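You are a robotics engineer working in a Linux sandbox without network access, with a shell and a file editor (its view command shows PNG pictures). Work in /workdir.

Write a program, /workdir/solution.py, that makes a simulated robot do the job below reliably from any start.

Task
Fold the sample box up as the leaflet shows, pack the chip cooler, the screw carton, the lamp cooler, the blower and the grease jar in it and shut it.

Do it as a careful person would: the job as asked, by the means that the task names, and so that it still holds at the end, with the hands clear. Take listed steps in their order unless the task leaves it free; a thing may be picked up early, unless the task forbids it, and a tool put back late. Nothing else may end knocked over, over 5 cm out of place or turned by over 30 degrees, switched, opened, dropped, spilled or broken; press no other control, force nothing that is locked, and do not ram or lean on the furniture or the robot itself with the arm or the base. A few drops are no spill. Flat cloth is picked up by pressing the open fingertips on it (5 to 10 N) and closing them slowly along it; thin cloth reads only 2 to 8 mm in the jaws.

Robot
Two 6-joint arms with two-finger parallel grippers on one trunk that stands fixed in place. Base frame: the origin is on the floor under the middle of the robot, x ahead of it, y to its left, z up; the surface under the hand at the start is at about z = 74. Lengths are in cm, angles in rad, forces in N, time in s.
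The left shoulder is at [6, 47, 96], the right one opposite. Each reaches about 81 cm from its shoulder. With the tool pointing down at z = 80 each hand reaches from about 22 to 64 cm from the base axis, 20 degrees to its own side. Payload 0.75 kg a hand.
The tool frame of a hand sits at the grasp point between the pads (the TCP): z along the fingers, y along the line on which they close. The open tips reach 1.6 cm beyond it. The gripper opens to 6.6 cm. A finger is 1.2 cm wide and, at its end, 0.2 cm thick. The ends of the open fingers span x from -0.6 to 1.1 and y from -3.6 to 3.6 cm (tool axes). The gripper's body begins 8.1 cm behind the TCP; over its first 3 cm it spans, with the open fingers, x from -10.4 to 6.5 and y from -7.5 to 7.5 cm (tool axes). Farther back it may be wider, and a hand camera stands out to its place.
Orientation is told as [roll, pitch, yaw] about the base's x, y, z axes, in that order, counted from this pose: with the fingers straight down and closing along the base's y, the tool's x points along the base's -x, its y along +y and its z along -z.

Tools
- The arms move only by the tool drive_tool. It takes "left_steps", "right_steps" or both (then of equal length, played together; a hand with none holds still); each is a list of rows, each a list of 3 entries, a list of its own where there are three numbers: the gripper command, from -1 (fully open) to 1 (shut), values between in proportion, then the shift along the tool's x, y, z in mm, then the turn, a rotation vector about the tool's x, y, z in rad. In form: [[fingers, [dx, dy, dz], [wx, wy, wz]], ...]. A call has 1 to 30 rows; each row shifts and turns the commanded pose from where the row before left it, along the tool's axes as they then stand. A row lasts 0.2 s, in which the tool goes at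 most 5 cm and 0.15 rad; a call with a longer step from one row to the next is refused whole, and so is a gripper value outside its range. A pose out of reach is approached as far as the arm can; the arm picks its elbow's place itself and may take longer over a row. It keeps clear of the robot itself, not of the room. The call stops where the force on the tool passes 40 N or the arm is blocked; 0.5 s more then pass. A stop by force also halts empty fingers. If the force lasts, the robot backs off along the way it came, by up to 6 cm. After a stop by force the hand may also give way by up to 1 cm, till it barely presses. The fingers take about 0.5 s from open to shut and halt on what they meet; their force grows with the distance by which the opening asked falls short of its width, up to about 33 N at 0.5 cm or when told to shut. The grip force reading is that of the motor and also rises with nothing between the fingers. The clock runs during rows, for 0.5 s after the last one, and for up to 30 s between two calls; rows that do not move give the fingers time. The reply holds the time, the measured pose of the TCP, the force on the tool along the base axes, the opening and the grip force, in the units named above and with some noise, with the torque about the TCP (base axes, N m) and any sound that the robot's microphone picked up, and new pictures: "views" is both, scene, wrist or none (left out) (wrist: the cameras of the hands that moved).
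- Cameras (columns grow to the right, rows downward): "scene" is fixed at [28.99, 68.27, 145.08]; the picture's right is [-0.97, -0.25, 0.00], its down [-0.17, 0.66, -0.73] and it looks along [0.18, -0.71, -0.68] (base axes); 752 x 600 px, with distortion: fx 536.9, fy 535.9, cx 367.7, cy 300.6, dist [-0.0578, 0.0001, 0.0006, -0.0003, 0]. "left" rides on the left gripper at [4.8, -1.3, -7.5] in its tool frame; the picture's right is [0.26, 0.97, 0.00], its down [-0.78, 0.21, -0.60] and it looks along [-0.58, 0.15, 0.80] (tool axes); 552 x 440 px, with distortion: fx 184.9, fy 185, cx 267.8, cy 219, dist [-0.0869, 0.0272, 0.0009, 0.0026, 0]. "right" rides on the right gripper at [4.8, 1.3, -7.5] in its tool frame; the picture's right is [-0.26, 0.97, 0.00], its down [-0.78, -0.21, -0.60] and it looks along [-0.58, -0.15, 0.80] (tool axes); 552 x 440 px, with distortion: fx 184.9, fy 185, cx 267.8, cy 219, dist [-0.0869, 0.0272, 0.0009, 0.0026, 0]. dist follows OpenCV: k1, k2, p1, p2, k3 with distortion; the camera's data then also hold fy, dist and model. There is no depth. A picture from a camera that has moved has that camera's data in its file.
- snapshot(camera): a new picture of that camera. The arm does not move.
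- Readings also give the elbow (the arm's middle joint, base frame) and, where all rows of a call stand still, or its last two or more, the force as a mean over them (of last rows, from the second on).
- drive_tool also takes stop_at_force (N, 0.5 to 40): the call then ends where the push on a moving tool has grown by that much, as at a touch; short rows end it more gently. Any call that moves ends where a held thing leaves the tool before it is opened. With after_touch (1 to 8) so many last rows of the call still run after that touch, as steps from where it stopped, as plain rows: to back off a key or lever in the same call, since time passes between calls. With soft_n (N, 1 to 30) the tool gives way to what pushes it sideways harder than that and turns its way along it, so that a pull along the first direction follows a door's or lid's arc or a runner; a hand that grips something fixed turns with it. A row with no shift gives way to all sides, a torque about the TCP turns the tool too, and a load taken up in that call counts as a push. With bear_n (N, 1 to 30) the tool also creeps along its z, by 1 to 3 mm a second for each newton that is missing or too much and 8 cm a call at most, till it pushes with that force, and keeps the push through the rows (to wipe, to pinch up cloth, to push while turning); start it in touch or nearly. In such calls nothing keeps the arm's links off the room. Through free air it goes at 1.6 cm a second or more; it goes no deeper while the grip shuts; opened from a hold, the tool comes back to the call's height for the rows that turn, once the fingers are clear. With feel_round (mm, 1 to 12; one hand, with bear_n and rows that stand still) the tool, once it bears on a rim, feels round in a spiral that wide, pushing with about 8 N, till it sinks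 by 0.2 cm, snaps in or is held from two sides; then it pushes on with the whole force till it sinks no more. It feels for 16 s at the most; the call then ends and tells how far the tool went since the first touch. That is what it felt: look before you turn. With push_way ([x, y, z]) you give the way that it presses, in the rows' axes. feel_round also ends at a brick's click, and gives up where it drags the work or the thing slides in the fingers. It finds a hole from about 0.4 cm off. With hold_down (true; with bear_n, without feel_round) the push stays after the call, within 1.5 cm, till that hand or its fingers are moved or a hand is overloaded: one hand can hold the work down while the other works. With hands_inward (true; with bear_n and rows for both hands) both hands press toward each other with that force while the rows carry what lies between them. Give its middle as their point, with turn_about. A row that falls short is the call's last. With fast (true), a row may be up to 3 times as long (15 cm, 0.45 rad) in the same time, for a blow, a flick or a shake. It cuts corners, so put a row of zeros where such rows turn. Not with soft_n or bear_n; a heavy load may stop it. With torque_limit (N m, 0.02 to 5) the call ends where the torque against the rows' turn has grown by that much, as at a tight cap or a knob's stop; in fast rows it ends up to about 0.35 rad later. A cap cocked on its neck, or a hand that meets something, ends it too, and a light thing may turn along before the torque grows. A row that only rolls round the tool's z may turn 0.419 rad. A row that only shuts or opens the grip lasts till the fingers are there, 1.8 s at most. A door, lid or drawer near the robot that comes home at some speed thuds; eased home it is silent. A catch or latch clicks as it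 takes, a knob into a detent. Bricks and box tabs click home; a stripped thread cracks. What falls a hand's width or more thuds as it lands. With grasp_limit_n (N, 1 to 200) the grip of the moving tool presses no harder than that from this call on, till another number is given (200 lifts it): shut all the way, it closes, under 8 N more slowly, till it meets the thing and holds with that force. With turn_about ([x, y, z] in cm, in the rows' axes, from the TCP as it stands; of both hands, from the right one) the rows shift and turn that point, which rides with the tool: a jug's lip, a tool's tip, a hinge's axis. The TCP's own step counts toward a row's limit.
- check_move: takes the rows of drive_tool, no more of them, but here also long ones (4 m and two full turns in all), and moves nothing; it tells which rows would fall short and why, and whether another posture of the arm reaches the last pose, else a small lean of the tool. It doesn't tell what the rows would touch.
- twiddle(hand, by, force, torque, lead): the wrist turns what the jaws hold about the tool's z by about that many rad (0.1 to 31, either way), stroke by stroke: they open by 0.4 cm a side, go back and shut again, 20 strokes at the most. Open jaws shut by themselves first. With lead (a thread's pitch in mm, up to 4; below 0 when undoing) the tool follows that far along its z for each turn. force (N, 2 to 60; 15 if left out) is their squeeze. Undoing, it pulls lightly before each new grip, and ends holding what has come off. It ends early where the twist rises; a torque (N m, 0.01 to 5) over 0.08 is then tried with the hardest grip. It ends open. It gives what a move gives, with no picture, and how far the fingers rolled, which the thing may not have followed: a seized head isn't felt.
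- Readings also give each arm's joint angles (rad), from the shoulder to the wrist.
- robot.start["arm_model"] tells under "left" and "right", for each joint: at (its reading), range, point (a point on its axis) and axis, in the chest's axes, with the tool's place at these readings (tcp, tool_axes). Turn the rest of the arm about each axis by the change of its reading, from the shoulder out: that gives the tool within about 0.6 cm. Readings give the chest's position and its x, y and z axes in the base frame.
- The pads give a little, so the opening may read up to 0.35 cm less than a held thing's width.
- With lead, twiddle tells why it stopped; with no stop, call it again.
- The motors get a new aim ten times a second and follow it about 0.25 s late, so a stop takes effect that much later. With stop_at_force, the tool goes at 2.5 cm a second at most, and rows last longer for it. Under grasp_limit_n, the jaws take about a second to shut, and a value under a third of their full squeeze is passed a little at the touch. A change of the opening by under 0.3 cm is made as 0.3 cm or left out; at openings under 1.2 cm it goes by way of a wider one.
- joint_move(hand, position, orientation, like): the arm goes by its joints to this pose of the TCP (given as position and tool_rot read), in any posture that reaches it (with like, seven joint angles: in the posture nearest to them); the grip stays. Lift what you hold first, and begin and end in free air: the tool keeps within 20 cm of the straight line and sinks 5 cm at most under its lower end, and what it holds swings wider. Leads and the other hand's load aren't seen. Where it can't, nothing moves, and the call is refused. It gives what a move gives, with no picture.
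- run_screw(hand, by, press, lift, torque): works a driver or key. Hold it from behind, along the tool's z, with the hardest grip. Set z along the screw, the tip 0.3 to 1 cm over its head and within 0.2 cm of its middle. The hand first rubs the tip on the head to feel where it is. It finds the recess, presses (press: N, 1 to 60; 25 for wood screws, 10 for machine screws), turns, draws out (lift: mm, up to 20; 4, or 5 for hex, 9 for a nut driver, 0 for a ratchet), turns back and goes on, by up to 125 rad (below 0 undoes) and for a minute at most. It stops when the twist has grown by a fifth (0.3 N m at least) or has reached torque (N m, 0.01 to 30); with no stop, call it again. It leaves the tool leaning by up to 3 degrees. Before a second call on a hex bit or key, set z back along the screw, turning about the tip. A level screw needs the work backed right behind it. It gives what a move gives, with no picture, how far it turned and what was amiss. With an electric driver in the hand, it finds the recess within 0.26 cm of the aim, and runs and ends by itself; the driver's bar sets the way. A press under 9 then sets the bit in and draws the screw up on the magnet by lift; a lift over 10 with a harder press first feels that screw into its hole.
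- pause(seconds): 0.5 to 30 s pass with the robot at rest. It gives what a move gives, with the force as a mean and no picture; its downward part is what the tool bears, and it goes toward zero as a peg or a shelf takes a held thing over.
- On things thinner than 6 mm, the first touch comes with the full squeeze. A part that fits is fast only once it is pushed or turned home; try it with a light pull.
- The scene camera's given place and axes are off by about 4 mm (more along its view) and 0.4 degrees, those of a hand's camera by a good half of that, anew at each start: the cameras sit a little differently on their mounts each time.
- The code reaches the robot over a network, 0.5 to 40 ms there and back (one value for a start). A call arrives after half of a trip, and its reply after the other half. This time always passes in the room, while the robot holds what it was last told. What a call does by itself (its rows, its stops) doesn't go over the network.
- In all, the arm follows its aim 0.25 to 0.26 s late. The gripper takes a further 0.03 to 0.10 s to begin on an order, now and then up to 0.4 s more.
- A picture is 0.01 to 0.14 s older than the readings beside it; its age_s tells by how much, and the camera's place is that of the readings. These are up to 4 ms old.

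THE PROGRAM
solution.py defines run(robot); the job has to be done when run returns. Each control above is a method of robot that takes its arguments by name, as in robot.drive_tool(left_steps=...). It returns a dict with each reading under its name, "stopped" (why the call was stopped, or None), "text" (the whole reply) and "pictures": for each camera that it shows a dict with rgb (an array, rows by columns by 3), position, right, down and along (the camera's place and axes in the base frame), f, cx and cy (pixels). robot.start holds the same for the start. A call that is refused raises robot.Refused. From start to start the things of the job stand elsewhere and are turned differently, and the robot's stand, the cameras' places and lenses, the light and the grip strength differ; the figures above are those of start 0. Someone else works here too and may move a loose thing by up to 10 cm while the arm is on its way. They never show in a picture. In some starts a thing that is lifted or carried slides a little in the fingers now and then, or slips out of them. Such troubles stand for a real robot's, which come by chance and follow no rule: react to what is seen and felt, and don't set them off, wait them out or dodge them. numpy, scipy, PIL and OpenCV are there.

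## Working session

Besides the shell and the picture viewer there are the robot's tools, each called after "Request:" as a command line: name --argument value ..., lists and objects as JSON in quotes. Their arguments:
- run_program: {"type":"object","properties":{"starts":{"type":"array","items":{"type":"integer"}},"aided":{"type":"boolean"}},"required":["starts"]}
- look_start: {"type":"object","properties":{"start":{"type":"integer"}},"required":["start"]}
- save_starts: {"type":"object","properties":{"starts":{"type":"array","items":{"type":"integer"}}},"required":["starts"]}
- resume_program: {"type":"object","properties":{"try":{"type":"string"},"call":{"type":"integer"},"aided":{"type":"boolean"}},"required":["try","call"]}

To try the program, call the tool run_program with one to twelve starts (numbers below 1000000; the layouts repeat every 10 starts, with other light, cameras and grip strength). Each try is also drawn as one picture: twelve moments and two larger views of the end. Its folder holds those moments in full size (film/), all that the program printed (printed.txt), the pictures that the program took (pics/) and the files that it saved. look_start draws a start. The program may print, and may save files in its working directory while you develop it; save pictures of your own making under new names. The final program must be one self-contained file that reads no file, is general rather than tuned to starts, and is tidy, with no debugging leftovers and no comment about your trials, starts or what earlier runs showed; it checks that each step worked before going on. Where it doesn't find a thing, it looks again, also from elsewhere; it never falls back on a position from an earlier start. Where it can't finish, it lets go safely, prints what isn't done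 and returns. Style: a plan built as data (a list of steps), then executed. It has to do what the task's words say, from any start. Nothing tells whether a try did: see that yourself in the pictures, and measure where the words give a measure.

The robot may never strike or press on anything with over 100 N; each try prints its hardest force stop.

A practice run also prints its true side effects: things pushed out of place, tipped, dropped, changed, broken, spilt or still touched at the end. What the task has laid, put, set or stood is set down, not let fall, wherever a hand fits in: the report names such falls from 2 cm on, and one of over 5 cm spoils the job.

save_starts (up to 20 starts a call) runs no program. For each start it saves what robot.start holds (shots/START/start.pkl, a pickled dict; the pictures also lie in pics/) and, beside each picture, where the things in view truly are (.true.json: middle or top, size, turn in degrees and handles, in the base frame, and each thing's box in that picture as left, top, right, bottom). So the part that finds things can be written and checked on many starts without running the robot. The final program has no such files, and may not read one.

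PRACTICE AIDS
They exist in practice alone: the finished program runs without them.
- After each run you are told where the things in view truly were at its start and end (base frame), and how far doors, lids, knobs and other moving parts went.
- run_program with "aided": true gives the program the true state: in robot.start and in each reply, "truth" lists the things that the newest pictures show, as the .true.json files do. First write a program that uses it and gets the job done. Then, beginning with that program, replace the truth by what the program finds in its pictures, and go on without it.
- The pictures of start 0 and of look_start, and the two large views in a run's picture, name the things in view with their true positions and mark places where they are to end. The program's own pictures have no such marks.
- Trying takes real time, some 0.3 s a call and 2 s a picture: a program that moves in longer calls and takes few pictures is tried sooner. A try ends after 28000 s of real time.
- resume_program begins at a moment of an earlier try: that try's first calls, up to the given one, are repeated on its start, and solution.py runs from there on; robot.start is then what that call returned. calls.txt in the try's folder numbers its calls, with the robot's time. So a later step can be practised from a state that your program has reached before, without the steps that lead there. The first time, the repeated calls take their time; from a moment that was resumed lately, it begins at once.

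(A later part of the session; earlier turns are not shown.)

```bash
cd /workdir/runs/125_start315; ls; grep -n " == " notes.txt; tail -40 notes.txt | cut -c1-260; cat printed.txt | tail
```

```text
calls.txt
ck1.pkl
ck2.pkl
ck3.pkl
film
film.png
notes.txt
pics
printed.txt
shots.pkl
solution.py
1:0 == 0 rearrange
5:257 == 1 survey
7:364 == 2 find_goods
8:371 == 3 crease_far (41, 9, -22)
364 survey [8, 8] True
364 == 2 find_goods
371 == 3 crease_far (41, 9, -22)
371 stance (3, -1) 2.0
381 look#0 435 0.89 [45.1  9.2 25.1]  | d[0.4 0.3 0.1] 
382 look#1 446 0.89 [45.1  9.2 25.1]  | d[0.4 0.3 0.1] 
384 look#2 429 0.89 [45.1  9.2 25. ]  | d[0.4 0.3 0. ] 
384 ODD drive_tool {'right hand out of reach, approached as far as the arm can': 'row 3 (row 3: joint 2 at its end (1 is at the shoulder); short by 1.4 cm and 0.0 rad)'}
386 SETBACK a hand was stopped on its way
415 look#3 486 0.95 [45.2  9.1 25.1] n2 | d[0.5 0.2 0.1] 
415 look#4 482 0.95 [45.2  9.1 25.1] n3 | d[0.5 0.2 0.1] 
415 look#5 488 0.95 [45.2  9.1 25.1] n2 | d[0.5 0.2 0.1] 
415 look#6 494 0.96 [45.2  9.1 25.1] n2 | d[0.5 0.2 0.1] 
415 stance (1.5, -1) 2.1
427 look#7 454 0.88 [45.1  9.2 25.1]  | d[0.4 0.3 0.1] 
428 look#8 446 0.89 [45.1  9.2 25. ] n-1 | d[0.4 0.3 0. ] 
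430 look#9 435 0.87 [45.1  9.2 25.1] n-1 | d[0.4 0.3 0.1] 
430 ODD drive_tool {'right hand out of reach, approached as far as the arm can': 'row 1 (row 1: joint 2 at its end (1 is at the shoulder); short by 0.7 cm and 0.0 rad)'}
432 SETBACK a hand was stopped on its way
461 look#10 495 0.96 [45.2  9.1 25. ] n1 | d[0.5 0.2 0. ] 
461 look#11 496 0.96 [45.2  9.1 25. ] n1 | d[0.5 0.2 0. ] 
461 look#12 504 0.97 [45.2  9.1 25.1] n1 | d[0.5 0.2 0.1] 
461 look#13 491 0.96 [45.2  9.1 25.1] n2 | d[0.5 0.2 0.1] 
461 stance (3, -1) 2.0
473 look#14 459 0.89 [45.1  9.3 25.1]  | d[0.4 0.4 0.1] 
474 look#15 449 0.89 [45.1  9.3 25.1]  | d[0.4 0.4 0.1] 
476 look#16 440 0.89 [45.1  9.3 25.1]  | d[0.4 0.4 0.1] 
476 ODD drive_tool {'right hand out of reach, approached as far as the arm can': 'row 3 (row 3: joint 2 at its end (1 is at the shoulder); short by 1.2 cm and 0.0 rad)'}
478 SETBACK a hand was stopped on its way
508 look#17 522 0.95 [45.2  9.1 25. ] n2 | d[0.5 0.2 0. ] 
508 look#18 515 0.95 [45.1  9.1 25. ] n2 | d[0.4 0.2 0. ] 
508 look#19 517 0.95 [45.1  9.1 25. ] n1 | d[0.4 0.2 0. ] 
508 look#20 518 0.95 [45.1  9.1 25. ] n1 | d[0.4 0.2 0. ] 
508 stance (1.5, -1) 2.1
520 look#21 444 0.89 [45.1  9.3 25.1]  | d[0.4 0.4 0.1] 
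521 look#22 432 0.89 [45.1  9.2 25.1]  | d[0.4 0.3 0.1] 
522 look#23 439 0.88 [45.1  9.3 25.1]  | d[0.4 0.4 0.1] 
522 ODD drive_tool {'right hand out of reach, approached as far as the arm can': 'row 3 (row 3: joint 2 at its end (1 is at the shoulder); short by 1.3 cm and 0.0 rad)'}
525 SETBACK a hand was stopped on its way
539 END  | ch[-18.  -29.3   1.1] sc[-13.9 -40.6   1. ] la[ -7.8 -28.1   1.1] bl[  1.9 -32.2   0.9] gr[-11.9 -34.    1.3]
blank now at [45.2  9.2 25. ] for [47.  8. 24.] after 7
FAILED 3 a hand was stopped on its way
```

```bash
cd /workdir/dev; cat base.py kin.py model.py arm.py
```

```text
import math
import re
from collections import namedtuple
from contextlib import suppress
import numpy as np
import cv2
from scipy.ndimage import map_coordinates
from scipy.optimize import least_squares
from scipy.spatial.distance import cdist
from scipy.spatial.transform import Rotation as Rot

R0 = np.diag([-1.0, 1.0, -1.0])
HANDS = ('left', 'right')
rad = math.radians


def unit(v):
    v = np.asarray(v, float)
    return v / np.linalg.norm(v)


def rotv(v):
    return Rot.from_rotvec(np.asarray(v, float)).as_matrix()


def logr(R):
    return Rot.from_matrix(R).as_rotvec()


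def pose(R, p):
    T = np.eye(4)
    T[:3, :3] = R
    T[:3, 3] = p
    return T


def inv(T):
    return pose(T[:3, :3].T, -T[:3, :3].T @ T[:3, 3])


def xf(T, p):
    return np.asarray(p, float) @ T[:3, :3].T + T[:3, 3]


def frame(z, y):
    z = unit(z)
    y = np.asarray(y, float)
    y = unit(y - z * (y @ z))
    return np.column_stack([np.cross(y, z), y, z])


def read_pose(r, h):
    return pose(Rot.from_euler('xyz', r[h + '_tool_rot']).as_matrix() @ R0, r[h + '_position'])


def blend(A, B, t):
    return pose(A[:3, :3] @ rotv(t * logr(A[:3, :3].T @ B[:3, :3])), A[:3, 3] * (1 - t) + B[:3, 3] * t)


def row(g, A, B):
    D = inv(A) @ B
    return [float(g), [float(v) for v in D[:3, 3] * 10], [float(v) for v in logr(D[:3, :3])]]


def nudge(x):
    """A small pose from six numbers: rotation vector, then shift."""
    return pose(rotv(x[:3]), x[3:])


def unnudge(T):
    return np.r_[logr(T[:3, :3]), T[:3, 3]]


def moved(T, shift):
    return pose(T[:3, :3], T[:3, 3] + shift)


def raised(T, h):
    return moved(T, [0, 0, h])


def backed(T, d):
    return T @ pose(np.eye(3), [0, 0, -d])
def rz(a):
    c, s = math.cos(a), math.sin(a)
    return np.array([[c, -s, 0], [s, c, 0], [0, 0, 1.0]])


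def ry(a):
    c, s = math.cos(a), math.sin(a)
    return np.array([[c, 0, s], [0, 1.0, 0], [-s, 0, c]])


def wrap(a):
    return (a + math.pi) % (2 * math.pi) - math.pi


class Chain:
    """Kinematics of one arm: waist, shoulder, elbow, forearm roll, wrist pitch, wrist roll."""
    CRANK = 0.196

    def __init__(s, start, hand):
        m = start['arm_model'][hand]
        P = np.array(m['point'])
        s.S = P[1] + [0, 0, round(start['chest position'][2], 1)]
        s.L = [np.linalg.norm(P[3] - P[1]), np.linalg.norm(P[5] - P[3]), np.linalg.norm(np.array(m['tcp']) - P[5])]
        k = math.copysign(1, m['axis'][0][2])
        s.sign = np.array([k, 1, 1, k, 1, k])

    def read(s, angles):
        return np.delete(np.array(angles), 2) * s.sign

    def links(s, q):
        """Elbow, wrist, tool pose and the six joint axes."""
        Z = rz(q[0])
        E = s.S + Z @ ry(q[1] + s.CRANK)[:, 2] * s.L[0]
        F = Z @ ry(q[1] + q[2])
        W = E + F[:, 2] * s.L[1]
        G = F @ rz(q[3])
        R = G @ ry(q[4]) @ rz(q[5])
        return E, W, pose(R, W + R[:, 2] * s.L[2]), np.array([[0, 0, 1], Z[:, 1], Z[:, 1], F[:, 2], G[:, 1], R[:, 2]])

    def fk(s, q):
        return s.links(q)[2]

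    def jacobian(s, q):
        E, W, T, A = s.links(q)
        return np.vstack([np.cross(A, T[:3, 3] - np.array([s.S, s.S, E, W, W, W])).T, A.T])

    def ik(s, T, near=None):
        """Joint angles for a tool pose, and by how much (cm) it lies beyond the arm's reach."""
        w = T[:3, 3] - T[:3, 2] * s.L[2] - s.S
        az, r, d = math.atan2(w[1], w[0]), math.hypot(w[0], w[1]), np.linalg.norm(w)
        over = d - (s.L[0] + s.L[1])
        d = min(d, s.L[0] + s.L[1] - 1e-3)
        a = math.atan2(r, w[2])
        a1 = a - math.acos(np.clip((s.L[0] ** 2 + d * d - s.L[1] ** 2) / (2 * s.L[0] * d), -1, 1))
        a2 = a + math.acos(np.clip((s.L[1] ** 2 + d * d - s.L[0] ** 2) / (2 * s.L[1] * d), -1, 1))
        M = (rz(az) @ ry(a2)).T @ T[:3, :3]
        p, r1, r2 = math.acos(np.clip(M[2, 2], -1, 1)), math.atan2(M[1, 2], M[0, 2]), math.atan2(M[2, 1], -M[2, 0])
        q = np.array([az, a1 - s.CRANK, a2 - a1 + s.CRANK, r1, p, r2])
        if near is not None:
            alt = q * [1, 1, 1, 1, -1, 1] + [0, 0, 0, math.pi, 0, math.pi]
            both = [near + wrap(c - near) for c in (q, alt)]
            q = min(both, key=lambda c: np.abs(c - near).sum())
        return q, over
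TABLE = 74.0
CARD = 0.28
HX, HY, WALL = 10.15, 8.65, 5.12


def mirrored(pts):
    return [(-x, y) for x, y in pts]


def whole(pts):
    return pts + mirrored(pts)[::-1]


SIDE = [(HX, -8.33), (15.27, -8.33), (15.27, 8.33), (HX, 8.33)]
EAR = [(10.45, 8.33), (15.08, 8.33), (15.08, 12.4), (14.2, 14.2), (10.45, 14.2)]
FRONT_EAR = [(10.45, -8.33), (15.08, -8.33), (15.08, -12.5), (14.2, -14.35), (10.45, -14.35)]
WING = [(9.65, 14.35), (10.9, 14.7), (12.2, 15.8), (13.97, 19.0), (13.97, 27.7), (9.65, 29.48)]
# name: (parent, a point on the crease, the way the panel runs from it, outline on the flat blank)
PANELS = {
    'base': (None, None, None, whole([(HX, -HY), (HX, HY)])),
    'near': ('base', (-HX, 0), (-1, 0), mirrored(SIDE)),
    'far': ('base', (HX, 0), (1, 0), SIDE),
    'near_front': ('near', (0, -8.33), (0, -1), mirrored(FRONT_EAR)),
    'far_front': ('far', (0, -8.33), (0, -1), FRONT_EAR),
    'near_back': ('near', (0, 8.33), (0, 1), mirrored(EAR)),
    'far_back': ('far', (0, 8.33), (0, 1), EAR),
    'front': ('base', (0, -HY), (0, -1), whole([(10.22, -13.77), (10.22, -HY)])),
    'rim': ('front', (0, -13.77), (0, -1), whole([(9.9, -14.44), (9.9, -13.77)])),
    'inner': ('rim', (0, -14.44), (0, -1), whole([(9.75, -19.42), (9.75, -14.44)])),
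    'back': ('base', (0, HY), (0, 1), whole([(HX, HY), (HX, 13.77)])),
    'lid': ('back', (0, 13.77), (0, 1), whole([(9.65, 13.77), (9.65, 30.05)])),
    'near_wing': ('lid', (-9.65, 0), (-1, 0), mirrored(WING)),
    'far_wing': ('lid', (9.65, 0), (1, 0), WING),
    'tuck': ('lid', (0, 30.05), (0, 1), whole([(9.15, 30.05), (8.0, 34.35)])),
}
NAMES = list(PANELS)
IX = {n: i for i, n in enumerate(NAMES)}
SLOT = [(3.8, -8.2), (7.4, -8.2), (7.4, -7.78), (3.8, -7.78)]


def outline(name):
    P = np.array(PANELS[name][3], float)
    Q = np.roll(P, -1, 0)
    return P if np.sum(P[:, 0] * Q[:, 1] - P[:, 1] * Q[:, 0]) > 0 else P[::-1]


OUTLINES = [outline(n) for n in NAMES]


def panel_frames(B, q):
    """Where each panel's flat coordinates lie, for base pose B and crease angles q (degrees)."""
    F = [B]
    for i, n in enumerate(NAMES[1:], 1):
        parent, p, d, _ = PANELS[n]
        a = rad(q[i])
        c, s = math.cos(a), math.sin(a)
        u, w = np.array([d[0], d[1], 0.0]), np.array([0, 0, 1.0])
        R = np.eye(3) + (c - 1) * (np.outer(u, u) + np.outer(w, w)) + s * (np.outer(w, u) - np.outer(u, w))
        p = np.array([p[0], p[1], 0.0])
        F.append(F[IX[parent]] @ pose(R, p - R @ p))
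    return np.array(F)


def edge_samples(gap=0.6):
    """Points on the panels' edges: panel, x, y, outward x, y, and the panel beyond (-1 at a cut edge)."""
    out = []
    for i, P in enumerate(OUTLINES):
        for a, b in zip(P, np.roll(P, -1, 0)):
            L = np.linalg.norm(b - a)
            t = (b - a) / L
            n = np.array([t[1], -t[0]])
            k = max(1, int(L / gap))
            for f in (np.arange(k) + 0.5) / k:
                p = a + f * (b - a)
                other = [j for j, Q in enumerate(OUTLINES) if j != i and within(Q, (p + 0.03 * n)[None])[0]]
                if NAMES[i] == 'inner' and n[1] < -0.9 and 3.95 < abs(p[0]) < 7.3:
                    p = p + 0.3 * n
                out.append([i, *p, *n, other[0] if other else -1])
    for sx in (1, -1):
        for x in np.arange(4.05, 7.2, 0.5):
            out += [[0, sx * x, SLOT[0][1], 0, 1, -1], [0, sx * x, SLOT[2][1], 0, -1, -1]]
        out += [[0, sx * SLOT[0][0], -7.97, sx, 0, -1], [0, sx * SLOT[1][0], -7.97, -sx, 0, -1]]
    return np.array(out)


def within(P, pts, margin=0.0):
    E = np.roll(P, -1, 0) - P
    N = np.c_[E[:, 1], -E[:, 0]] / np.linalg.norm(E, axis=1)[:, None]
    return np.all(pts @ N.T - np.sum(N * P, 1) < margin, axis=1)


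EDGES = edge_samples()


def box_pose(x, y, yaw):
    return pose(rotv([0, 0, rad(yaw)]), [x, y, TABLE + CARD / 2])
TIP = np.array([0.38, 0.0, 1.6])
OPEN = 6.6


class Failed(Exception):
    pass


def grip(width):
    return float(np.clip(1 - 2 * width / OPEN, -1, 1))


class Arm:
    """One arm: follows paths given for its true pose, allowing for sag, friction and calibration."""
    SAG = np.array([0, 5.1, 2.4, 2.4, 2.8, 0]) * 1e-3
    DRAG = np.array([2.7, 6.8, 2.5, 4.0, 3.5, 3.0]) * 1e-3
    STIFF = np.array([167.0, 250, 240, 67, 170, 20])
    LOAD_DRAG = np.array([0, 2.7, 2.8, 0, 2.0, 0]) * 1e-3

    def __init__(s, start, hand):
        s.hand, s.chain = hand, Chain(start, hand)
        s.side = 1 if s.chain.S[1] > 0 else -1
        s.offsets, s.shift, s.mount = np.zeros(6), np.zeros(3), np.eye(4)
        s.width, s.push, s.finger = OPEN, np.zeros(3), 0
        s.bias, s.unsure = np.zeros((2, 6)), True
        s.update(start)
        s.cmd, s.q_aim, s.way = s.resting(), s.q.copy(), np.zeros(6)

    def update(s, r):
        s.read = read_pose(r, s.hand)
        s.q = s.chain.ik(s.read, s.chain.read(r[s.hand + '_joint angles']))[0]
        s.gap, s.grip_force = r[s.hand + '_grip_width'], r[s.hand + '_grip_force']

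    def true(s, q):
        T = s.chain.fk(q + s.offsets)
        T[:3, 3] += s.shift
        return T

    def joints(s, T, near):
        q, over = s.chain.ik(pose(T[:3, :3], T[:3, 3] - s.shift), near)
        return q - s.offsets, over

    @property
    def now(s):
        return s.true(s.q)

    @property
    def aim(s):
        return s.true(s.q_aim)

    def weight(s, q):
        E, W, T, A = s.chain.links(q)
        u, f, z = (E - s.chain.S) / s.chain.L[0], (W - E) / s.chain.L[1], T[:3, 2] - 0.4 * T[:3, 0]
        arms = np.array([z, 3.7 * u + 2.1 * f + z, 2.1 * f + z, z, z, z])
        return np.sum(A * np.cross(arms, [0, 0, -1.0]), 1)

    def lag(s, q, way):
        g = s.weight(q)
        learnt = s.bias[0] * (1 + way) / 2 + s.bias[1] * (1 - way) / 2
        return s.SAG * g - way * (s.DRAG + s.LOAD_DRAG * np.abs(g)) + learnt

    def resting(s):
        """The commanded pose at which the arm stays where it is without pushing."""
        return s.chain.fk(s.q - s.lag(s.q, np.zeros(6)))

    def give(s, q, F, gap):
        """How far the joints give under a force at the fingertip that touches."""
        J, tip = s.chain.jacobian(q), s.chain.fk(q)[:3, :3] @ (TIP + [0, s.finger * gap / 2, 0])
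        return (J[:3].T @ F + J[3:].T @ np.cross(tip, F)) / 100 / s.STIFF

    def pressing(s, T, F):
        """The pose to aim at so that the shut fingertips, held up at T, press with force F."""
        q = s.joints(T, None)[0]
        return s.true(q + s.give(q, np.array(F, float), 0))

    def rows(s, poses, widths, pushes):
        """The grip commands and commanded poses that give these true poses, openings and pushes."""
        out, at = [], s.q_aim
        for T, w, F in zip(poses, widths, pushes):
            q, _ = s.joints(T, s.q_aim)
            turning = np.abs(q - at) > 0.0015
            s.way = np.where(turning, np.sign(q - at), s.way)
            at = np.where(turning, q, at)
            relief = 1 - np.array([0, 0.5, 0, 0, 0, 0]) * min(1.0, -F[2] / 12)
            C = s.chain.fk(q - s.lag(q, s.way * relief) + s.give(q, F, w or s.gap))
            out.append((grip(w), C))
            s.q_aim, s.width, s.push = q, w, F
        return out

    def learn(s):
        """Corrects the sag and friction model by what a move through free air fell short."""
        miss = np.clip(s.q - s.q_aim, -0.012, 0.012)
        s.bias[0] += 0.15 * miss * (s.way > 0) * [1, 1, 1, 0, 1, 0]
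        s.bias[1] += 0.15 * miss * (s.way < 0) * [1, 1, 1, 0, 1, 0]


def span(A, B, speed, turn=None):
    """Rows needed from A to B at this speed (cm a row)."""
    D = inv(A) @ B
    return max(np.linalg.norm(D[:3, 3]) / speed, np.linalg.norm(logr(D[:3, :3])) / (turn or min(0.11, 0.08 * speed)))


class Rig:
    """Both arms, and the calls to the robot that move them."""

    def __init__(s, robot):
        s.robot, s.last = robot, robot.start
        s.arms = {h: Arm(robot.start, h) for h in HANDS}
        s.left, s.right = s.arms['left'], s.arms['right']
        s.clicks = 0

    def move(s, paths, speed=2.0, width=None, push=None, free=False, rest=0, laden=False, **options):
        """Takes one or both hands through their lists of poses (of equal length) together."""
        paths = {a: [a.aim] + list(p if isinstance(p, list) else [p]) for a, p in paths.items()}
        count, times = len(next(iter(paths.values()))), []
        for k in range(count - 1):
            n = max(1, math.ceil(max(span(p[k], p[k + 1], speed) for p in paths.values()) - 1e-6))
            times += [(k, (i + 1) / n) for i in range(n)]
        goals, shares = {}, np.minimum(1, np.arange(1, len(times) + rest + 1) / len(times))
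        times += times[-1:] * rest
        for a, p in paths.items():
            w = [a.width] + list(width) if np.ndim(width) else [a.width if width is None else width] * count
            F = np.asarray((push or {}).get(a, a.push), float)
            goals[a] = a.rows([blend(p[k], p[k + 1], t) for k, t in times], [w[k] + t * (w[k + 1] - w[k]) for k, t in times],
                              [a.push + t * (F - a.push) for t in shares])
        r = s.play(goals, laden, options)
        if free:
            for a in paths:
                a.learn()
        return r

    def play(s, goals, laden, options):
        """Sends each hand's (grip, commanded pose) goals as rows. A stop raises Failed unless a hand is laden."""
        done, total = 0, len(next(iter(goals.values())))
        for _ in range(total + 3):
            steps, at, index = {a: [] for a in goals}, {a: a.cmd for a in goals}, []
            for k in range(done, total):
                n = math.ceil(max(span(at[a], g[k][1], 4.9, 0.147) for a, g in goals.items()) + 1e-9)
                if len(index) + n > 30:
                    break
                for a, g in goals.items():
                    way = [blend(at[a], g[k][1], i / n) for i in range(n + 1)]
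                    steps[a] += [row(g[k][0], A, B) for A, B in zip(way, way[1:])]
                    at[a] = way[-1]
                index += [k] * n
            done = index[-1] + 1
            r = s.take(s.robot.drive_tool(**{a.hand + '_steps': rows for a, rows in steps.items()}, **options))
            for a in goals:
                a.cmd = at[a]
                if r['stopped'] or any(k.startswith(a.hand + ' hand out of reach') for k in r):
                    s.command(a, a.resting())
            for a in s.arms.values():
                if r['stopped'] and a not in goals:
                    s.command(a, a.cmd)
            if r['stopped'] and 'left the tool' in r['stopped'] and not laden:
                done = index[int(re.search(r'row (\d+)', r['stopped'])[1]) - 1]
            elif r['stopped'] or any(np.linalg.norm(a.cmd[:3, 3] - at[a][:3, 3]) > 4 for a in goals):
                for a in goals:
                    a.q_aim, a.way, a.push = a.q.copy(), np.zeros(6), np.zeros(3)
                    a.width = min(a.gap, OPEN) if a.width else 0
                if laden:
                    return dict(r, stopped=r['stopped'] or 'out of reach')
                raise Failed('a hand was stopped on its way')
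            if done == total:
                break
        return r

    def command(s, a, T):
        """Sets a hand's commanded pose outright: at the start and after a stop it is only roughly known."""
        angles = Rot.from_matrix(T[:3, :3] @ R0).as_euler('xyz')
        try:
            r = s.robot.joint_move(hand=a.hand, position=T[:3, 3].tolist(), orientation=angles.tolist(), like=list(s.last[a.hand + '_joint angles']))
            a.unsure = bool(r['stopped'])
        except s.robot.Refused:
            note('refused')
            way = [blend(a.resting(), T, t) for t in np.linspace(0, 1, 4)]
            r = s.robot.drive_tool(**{a.hand + '_steps': [row(grip(a.width), A, B) for A, B in zip(way, way[1:])]})
            a.unsure = True
        s.take(r)
        a.cmd = a.resting() if r['stopped'] else T

    def dwell(s, seconds):
        """Holds still: a crease that is kept bent for some seconds springs back less."""
        return s.take(s.robot.pause(seconds=seconds))

    def relax(s, arm):
        """Makes the pose that a hand has got to its aim, so that it stops straining against what it holds."""
        arm.q_aim = arm.q.copy()
        s.move({arm: arm.aim}, rest=1)

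    def insist(s, arm, limit, rounds=2):
        """Pushes harder, up to a limit, while a load keeps the fingertips from their aim; returns what is left."""
        for k in range(rounds + 1):
            miss = xf(arm.aim, TIP) - xf(arm.now, TIP)
            if np.linalg.norm(miss) < 0.25 or k == rounds:
                return np.linalg.norm(miss)
            yields = np.array([xf(arm.true(arm.q + arm.give(arm.q, F, 0)), TIP) - xf(arm.now, TIP) for F in np.eye(3)]).T
            F = arm.push + np.linalg.solve(yields, miss)
            s.move({arm: arm.aim}, push={arm: F * min(1, limit / np.linalg.norm(F))}, rest=1)

    def take(s, r):
        s.last = r
        for a in s.arms.values():
            a.update(r)
        s.clicks += r.get('heard', '').count('click')
        return r


def tip_pose(R, p, tip=TIP):
    return pose(R, np.asarray(p, float) - R @ tip)


def lean(az, tilt):
    az, tilt = rad(az), rad(tilt)
    return np.array([math.sin(tilt) * math.cos(az), math.sin(tilt) * math.sin(az), -math.cos(tilt)])
```

```bash
cd /workdir/dev; cat room.py job.py
```

```text
STAND_X, STAND_Z, LEAFLET_X = 18.3, 83.3, 66.0


def hand_boxes(side):
    """The hand behind its fingers as boxes in the tool frame: rail, camera, drive housing, wrist."""
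    return np.array([[[-2.5, -7.5, -9.5], [2.0, 7.5, -7.0]],
                     [[2.0, -1.4 * side - 1, -9.0], [6.4, -1.4 * side + 1, -6.8]],
                     [[-11.5, -2.3, -12.5], [-2.0, 2.3, -8.5]],
                     [[-3.0, -3.2, -22.0], [3.0, 3.2, -9.5]]])


def hand_points(side):
    return np.array([lo + (hi - lo) * np.array(k) / 2 for lo, hi in hand_boxes(side) for k in np.ndindex(3, 3, 3)])


def body_gap(T, side, P):
    """How far points stay from the hand's body; below zero they are inside it."""
    Q = xf(inv(T), P)[:, None]
    lo, hi = hand_boxes(side).transpose(1, 0, 2)
    out = np.maximum(lo - Q, Q - hi)
    return (np.linalg.norm(np.maximum(out, 0), axis=2) + np.minimum(out.max(2), 0)).min()


def finger_gap(T, gap, P):
    """About how far points stay from the fingers; below zero they are inside one."""
    x, y, z = xf(inv(T), P).T
    back = 1.6 - z
    return np.max([-back, back - 9, gap / 2 - np.abs(y), 0.94 * (np.abs(y) - gap / 2 - np.minimum(0.2 + 0.36 * back, 2.4)),
                   0.96 * (np.abs(x - 0.38) - np.minimum(0.53 + 0.3 * back, 2.5))], 0).min()


def panel_points(pitch=1.0):
    out = [np.c_[EDGES[:, :3]]]
    for i, P in enumerate(OUTLINES):
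        G = np.stack(np.meshgrid(*[np.arange(a + pitch / 2, b, pitch) for a, b in zip(P.min(0), P.max(0))]), -1).reshape(-1, 2)
        G = G[within(P, G)]
        out.append(np.c_[np.full(len(G), i), G])
    return np.vstack(out)


SKIN = panel_points()


def skin(F, without=()):
    """Points all over the box for panel frames F, leaving out the named panels."""
    S = SKIN[~np.isin(SKIN[:, 0], [IX.get(n, -1) for n in without])]
    M = F[S[:, 0].astype(int)]
    return M[:, :3, 0] * S[:, 1:2] + M[:, :3, 1] * S[:, 2:3] + M[:, :3, 3]


def short_of(value, wanted, scale=1.0):
    return max(0.0, (wanted - value) / scale) ** 2


def strain(arm, T, things=None):
    """How awkward a pose is for an arm: about 1 for each limit that it comes near."""
    q, over = arm.joints(T, None)
    P = xf(T, hand_points(arm.side))
    cost = short_of(-over, 9, 3) + short_of(q[4], 0.4, 0.15) + short_of(1.9, q[4], 0.15) + short_of(1.1, q[1], 0.07)
    cost += short_of(2.7, abs(q[5]), 0.2) + short_of(1.6, abs(q[3]), 0.6) + short_of(room_gap(P), 2.5, 1)
    if things is not None:
        cost += short_of(body_gap(T, arm.side, things), 2, 1)
    return cost


def effort(arm, poses, things=None):
    """The mean strain along a path, and much more where a wrist joint would have to pass its end."""
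    turns = np.diff([arm.joints(T, None)[0] for T in poses], axis=0)
    return np.mean([strain(arm, T, things) for T in poses]) + 20 * np.any(np.abs(turns) > 3.0)


def room_gap(P):
    """How far points stay from the table, the robot's stand and the leaflet."""
    x, y, z = P.T
    leaflet = np.maximum(np.abs(y) - 23, 0.9 * (LEAFLET_X + 0.4 * (z - TABLE) - x))
    return np.min([z - TABLE, np.maximum(x - STAND_X, z - STAND_Z), leaflet])


def arm_line(arm, q):
    """Points along the forearm and the hand."""
    E, W, T, _ = arm.chain.links(q + arm.offsets)
    return np.vstack([np.linspace(E, W, 8), np.linspace(W, xf(T, [0, 0, -9]), 4)[1:]])


def crowding(arm, T, other, poses):
    """About 1 where an arm at this pose comes too near the other arm at any of its poses."""
    swept = np.vstack([np.vstack([xf(P, hand_points(other.side)), arm_line(other, other.joints(P, None)[0])]) for P in poses])
    return short_of(body_gap(T, arm.side, swept), 5, 1.5) + short_of(cdist(arm_line(arm, arm.joints(T, None)[0]), swept).min(), 10, 2)


def clearance(arm, q, gap, things, other):
    """The least distance of an arm from the room, the given points and the other arm."""
    T, line = arm.true(q), arm_line(arm, q)
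    P = xf(T, np.vstack([hand_points(arm.side), [[0.38, y * gap / 2, 1.6] for y in (-1, 1)]]))
    Q = np.vstack([xf(other.aim, hand_points(other.side)), other.aim[:3, 3]])
    far = arm_line(other, other.q_aim)
    return min(room_gap(P), body_gap(T, arm.side, things), finger_gap(T, gap, things), cdist(line[:8], things).min() - 4,
               body_gap(T, arm.side, Q) - 2, body_gap(T, arm.side, far) - 5, cdist(line, far).min() - 10)


def crease(F, name, at):
    """Frame on a crease: x runs out along the flat flap, z is the normal of the panel it hangs on."""
    parent, p, d, _ = PANELS[name]
    return F[IX[parent]] @ pose(rz(math.atan2(d[1], d[0])), (p[0], at, 0) if d[0] else (at, p[1], 0))


def astride(H, u, w, tilt, gap, flip, finger=-1, slant=0):
    """Tool pose with the jaws across a crease, leaning inward, the inner (-1) or outer (1) fingertip at (u, w)."""
    R = ry(-rad(tilt)) @ rotv([rad(slant), 0, 0]) @ frame([0, 0, -1], [flip, 0, 0])
    w += 0.55 * abs(math.sin(rad(slant)))
    w += 0.2 * max(0.0, -finger * math.sin(rad(tilt)))
    return H @ tip_pose(R, [u, 0, w], TIP + [0, finger * flip * gap / 2, 0])
class Bench:
    """The robot at its table: getting about, calibrating and keeping track of the box."""

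    def __init__(s, robot):
        s.rig = Rig(robot)
        s.left, s.right = s.rig.left, s.rig.right
        s.gains = {camera: balance(picture['rgb']) for camera, picture in robot.start['pictures'].items()}
        s.box, s.scene, s.goods, s.setbacks = None, None, {}, 0

    def other(s, arm):
        return s.right if arm is s.left else s.left

    def things(s, without=()):
        """Points on the box and the loose things, without the named panels and things."""
        box = [skin(s.box.frames(), without)] if s.box else []
        return np.vstack([[[0, 0, 0]]] + box + [good_points(n, place) for n, place in s.goods.items() if n not in without])

    def go(s, arm, goal, width=None, margin=1.5, **options):
        """Takes a hand to a pose through free air, by way of higher poses where the direct way isn't clear."""
        if arm.unsure:
            s.rig.command(arm, arm.cmd)
        things, start, best = s.things(), arm.aim, (-np.inf, None)
        gaps = {arm.width, arm.width if width is None else width}
        inward = unit(arm.chain.S - start[:3, 3]) * [1, 1, 0]
        for h, back in ((0, 0), (5, 0), (10, 0), (16, 0), (10, 10), (20, 12)):
            via = [pose(T[:3, :3], raised(T, h)[:3, 3] + back * inward) for T in (start, goal)] if h else []
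            q = [arm.q_aim] + [arm.joints(T, None)[0] for T in via + [goal]]
            path = []
            for a, b in zip(q, q[1:]):
                n = 1 + int(span(arm.true(a), arm.true(b), 3.0) + 2 * np.abs(b - a).max())
                path += list(np.linspace(a, b, n + 1)[1:])
            room = [min(clearance(arm, c, g, things, s.other(arm)) for g in gaps) for c in path]
            worth = min(room) - min(margin, room[-1] - 0.1, clearance(arm, q[0], arm.width, things, s.other(arm)) - 0.1)
            if worth > best[0]:
                best = worth, path
            if worth >= 0:
                break
        note_if(best[0] < -0.5, 'tight way', round(best[0], 1))
        return s.rig.move({arm: [arm.true(c) for c in best[1]]}, **{'speed': 4.0, 'free': True, 'width': width, **options})

    def park(s, arm, **options):
        return s.go(arm, tip_pose(frame(lean(0, 0), [0, 1, 0]), [33, 44 * arm.side, 96]), **options)

    def view(s, camera):
        """A picture from a hand's camera or the scene's, placed as calibrated."""
        arm = s.rig.arms.get(camera)
        view = View(s.rig.robot.snapshot(camera=camera)['pictures'][camera], s.gains[camera], arm)
        if arm:
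            view.T = arm.now @ view.seat @ arm.mount
        elif s.scene is not None:
            view.T = s.scene
        return view

    def survey_poses(s, arm, count):
        """Easy poses over the blank that differ as much as may be in their joint angles."""
        rng, options = np.random.default_rng(1), []
        for p in rng.uniform([-12, 5 * arm.side - 13, 6, -180, 0, -180], [12, 5 * arm.side + 13 + 8 * (arm.side > 0), 12, 180, 40, 180], (700, 6)):
            T = tip_pose(frame(lean(p[3], p[4]), lean(p[5], 90)), xf(s.box.pose, p[:3]))
            ahead = units(xf(inv(T), xf(s.box.pose, FLAT)) - [4.8, 0, -7.5])
            if strain(arm, T) < 0.4 and np.sum((ahead[:, 2] > 0.6) & (ahead[:, 0] > -0.55)) > 80:
                options.append((T, arm.joints(T, None)[0] * [3, 3, 3, 1.5, 2, 1]))
        chosen = [options[0]]
        while len(chosen) < count:
            chosen.append(max(options, key=lambda o: min(np.linalg.norm(o[1] - c[1]) for c in chosen)))
        return [T for T, _ in sorted(chosen, key=lambda o: o[1][5])]

    def survey(s):
        """Finds the flat blank and, by looking at it from many poses, how the arms differ from their readings."""
        for arm in (s.left, s.right):
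            s.park(arm, width=OPEN)
        for attempt in range(4):
            s.scene, s.box = None, None
            scene = s.view('scene')
            s.box = Box(find_blank(scene))
            first = sight_blank(scene, s.box.pose, 0.005)
            if not first:
                continue
            sights, fingers = [(scene, *first)], []
            for arm in (s.right, s.left):
                views = []
                for T in s.survey_poses(arm, 8):
                    s.go(arm, T, margin=3, rest=1)
                    views.append(s.view(arm.hand))
                    seen = sight_blank(views[-1], s.box.pose, 0.1)
                    sights += [(views[-1], *seen)] if seen else []
                fingers.append((views[0], sight_fingers(views)))
                s.park(arm)
            last = sight_blank(s.view('scene'), s.box.pose, 0.005)
            still = last and np.abs(xf(last[0] @ inv(first[0]), FLAT) - FLAT)[:, :2].max() < 0.4
            note('survey', [sum(v.arm is a for v, *_ in sights) for a in (s.left, s.right)], still)
            if still and all(sum(v.arm is a for v, *_ in sights) >= 5 for a in (s.left, s.right)):
                s.box = Box(calibrate([s.left, s.right], sights, fingers, s.box.state[:3]))
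                s.scene = s.box.pose @ first[0]
                return
        raise Failed('the flat box was not found')

    def look(s, *arms, slid=1.0, earlier=()):
        """Updates the box from the scene's camera, the given hands' and earlier views; returns how well they agree."""
        sights = [Sight(view) for view in [s.view(c) for c in ['scene'] + [a.hand for a in arms]] + list(earlier)]
        before, tries = (s.box.state.copy(), s.box.doubt.copy()), []
        for doubt, shift in [(slid, (0, 0))] + [(3.0, (x, y)) for x in (0, -6, 6) for y in (0, -6, 6)]:
            s.box.state, s.box.doubt = before[0].copy(), before[1].copy()
            s.box.state[:2] += shift
            count, share = s.box.fit(sights, doubt)
            tries.append((count, share, s.box.state, s.box.doubt))
            if slid <= 0.5 or (share > 0.6 and count > 120):
                break
        count, share, s.box.state, s.box.doubt = max(tries, key=lambda t: t[0])
        seen(s, sights, count, share, len(tries))
        return count

    def approach(s, arm, T, width):
        """Takes a hand to a pose by the box and looks from there; it follows the box if that is found elsewhere."""
        T = inv(s.box.pose) @ T
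        for attempt in range(3):
            s.go(arm, s.box.pose @ T, width=width, rest=1)
            s.look(arm)
            if span(arm.aim, s.box.pose @ T, 2.0, 0.2) < 1:
                return

    def hover(s, arm, spot, height):
        """Holds a hand, open, where its camera has a good view of a spot."""
        azimuth = math.degrees(math.atan2(*(spot - arm.chain.S[:2])[::-1]))
        s.go(arm, tip_pose(frame(lean(azimuth, 15), lean(azimuth + 90, 90)), [*spot, height]), rest=1, width=OPEN)

    def inspect(s, panels):
        """Looks the box over with each hand in turn, when it may have moved and the named panels may stand anyhow."""
        views = []
        for arm in (s.left, s.right):
            s.hover(arm, xf(s.box.pose, [-5, 9 * arm.side, 0])[:2], TABLE + 31 if 'lid' in panels else max(TABLE + 17, s.things()[:, 2].max() + 6))
            views.append(s.view(arm.hand))
            s.park(arm)
        before, tries = s.box.state.copy(), []
        for sprung in (1.0, 0.6, 0.35):
            s.box.state = before.copy()
            for name in panels:
                s.box.expect(name, sprung * s.box[name], 20)
            tries.append((s.look(slid=2.0, earlier=views), s.box.state))
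        s.box.state = max(tries, key=lambda t: t[0])[1]
        for name in panels:
            s.box.expect(name, s.box[name], 12)
        s.look(earlier=views)

    def let_go(s):
        """Stops pushing, opens the jaws a little, draws the hands back the way they point and parks them."""
        for arm in sorted((s.left, s.right), key=lambda a: a.push.any()):
            arm.finger, low = 0, arm.now[2, 3] < TABLE + 20
            with suppress(Failed, s.rig.robot.Refused):
                s.rig.move({arm: arm.aim}, width=min(OPEN, arm.gap + 2.5 * (arm.gap > 0.05)), push={arm: [0, 0, 0]}, grasp_limit_n=200, rest=3)
                s.rig.move({arm: backed(arm.aim, 7 * low)}, speed=1.5)
                s.park(arm, width=OPEN)

    def floor(s, spot):
        x, y, _ = xf(inv(s.box.pose), [*spot, TABLE])
        return TABLE + CARD * (abs(x) < HX and abs(y) < HY)

    def hidden(s, view, place):
        """Whether a hand stands between a camera and a place, so that it may be taken for the thing sought."""
        ray = np.linspace(view.T[:3, 3], place[:3], 100)
        return any(min(body_gap(a.now, a.side, ray), finger_gap(a.now, a.gap, ray)) < 1 for a in (s.left, s.right) if a is not view.arm)

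    def sight_goods(s, view, names=GOODS):
        """Takes over the places of the things that a picture shows well, and returns their names."""
        found = []
        for name in names:
            (place, quality), period = find_good(view, name, s.floor), GOODS[name].period
            if quality > 0.7 and not s.hidden(view, place):
                before = s.goods.get(name, place)[3]
                place[3] = before + (period and (place[3] - before + period / 2) % period - period / 2)
                s.goods[name] = place
                found.append(name)
            spotted(s, view, name, place, quality)
        return found

    def search(s, name):
        """Looks for a thing whose place isn't known, from here and then from elsewhere; returns whether it is found."""
        arm, box = s.right, s.box.state[:2]
        for spot in [None, None, (44, -24), box - [4, 6], (52, -28), (38, -30), box + [2, -3], (46, -14), (34, -14), (48, -40)]:
            if name in s.goods:
                break
            if spot is not None:
                s.hover(arm, spot, TABLE + 15)
            elif arm.width < OPEN:
                s.rig.move({arm: arm.aim}, width=OPEN, rest=2)
            for camera in ('right', 'scene'):
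                s.sight_goods(s.view(camera), [n for n in GOODS if n not in s.goods])
        return name in s.goods

    def find_goods(s):
        s.sight_goods(s.view('scene'))
        for name in GOODS:
            s.search(name)
        s.park(s.right)
```

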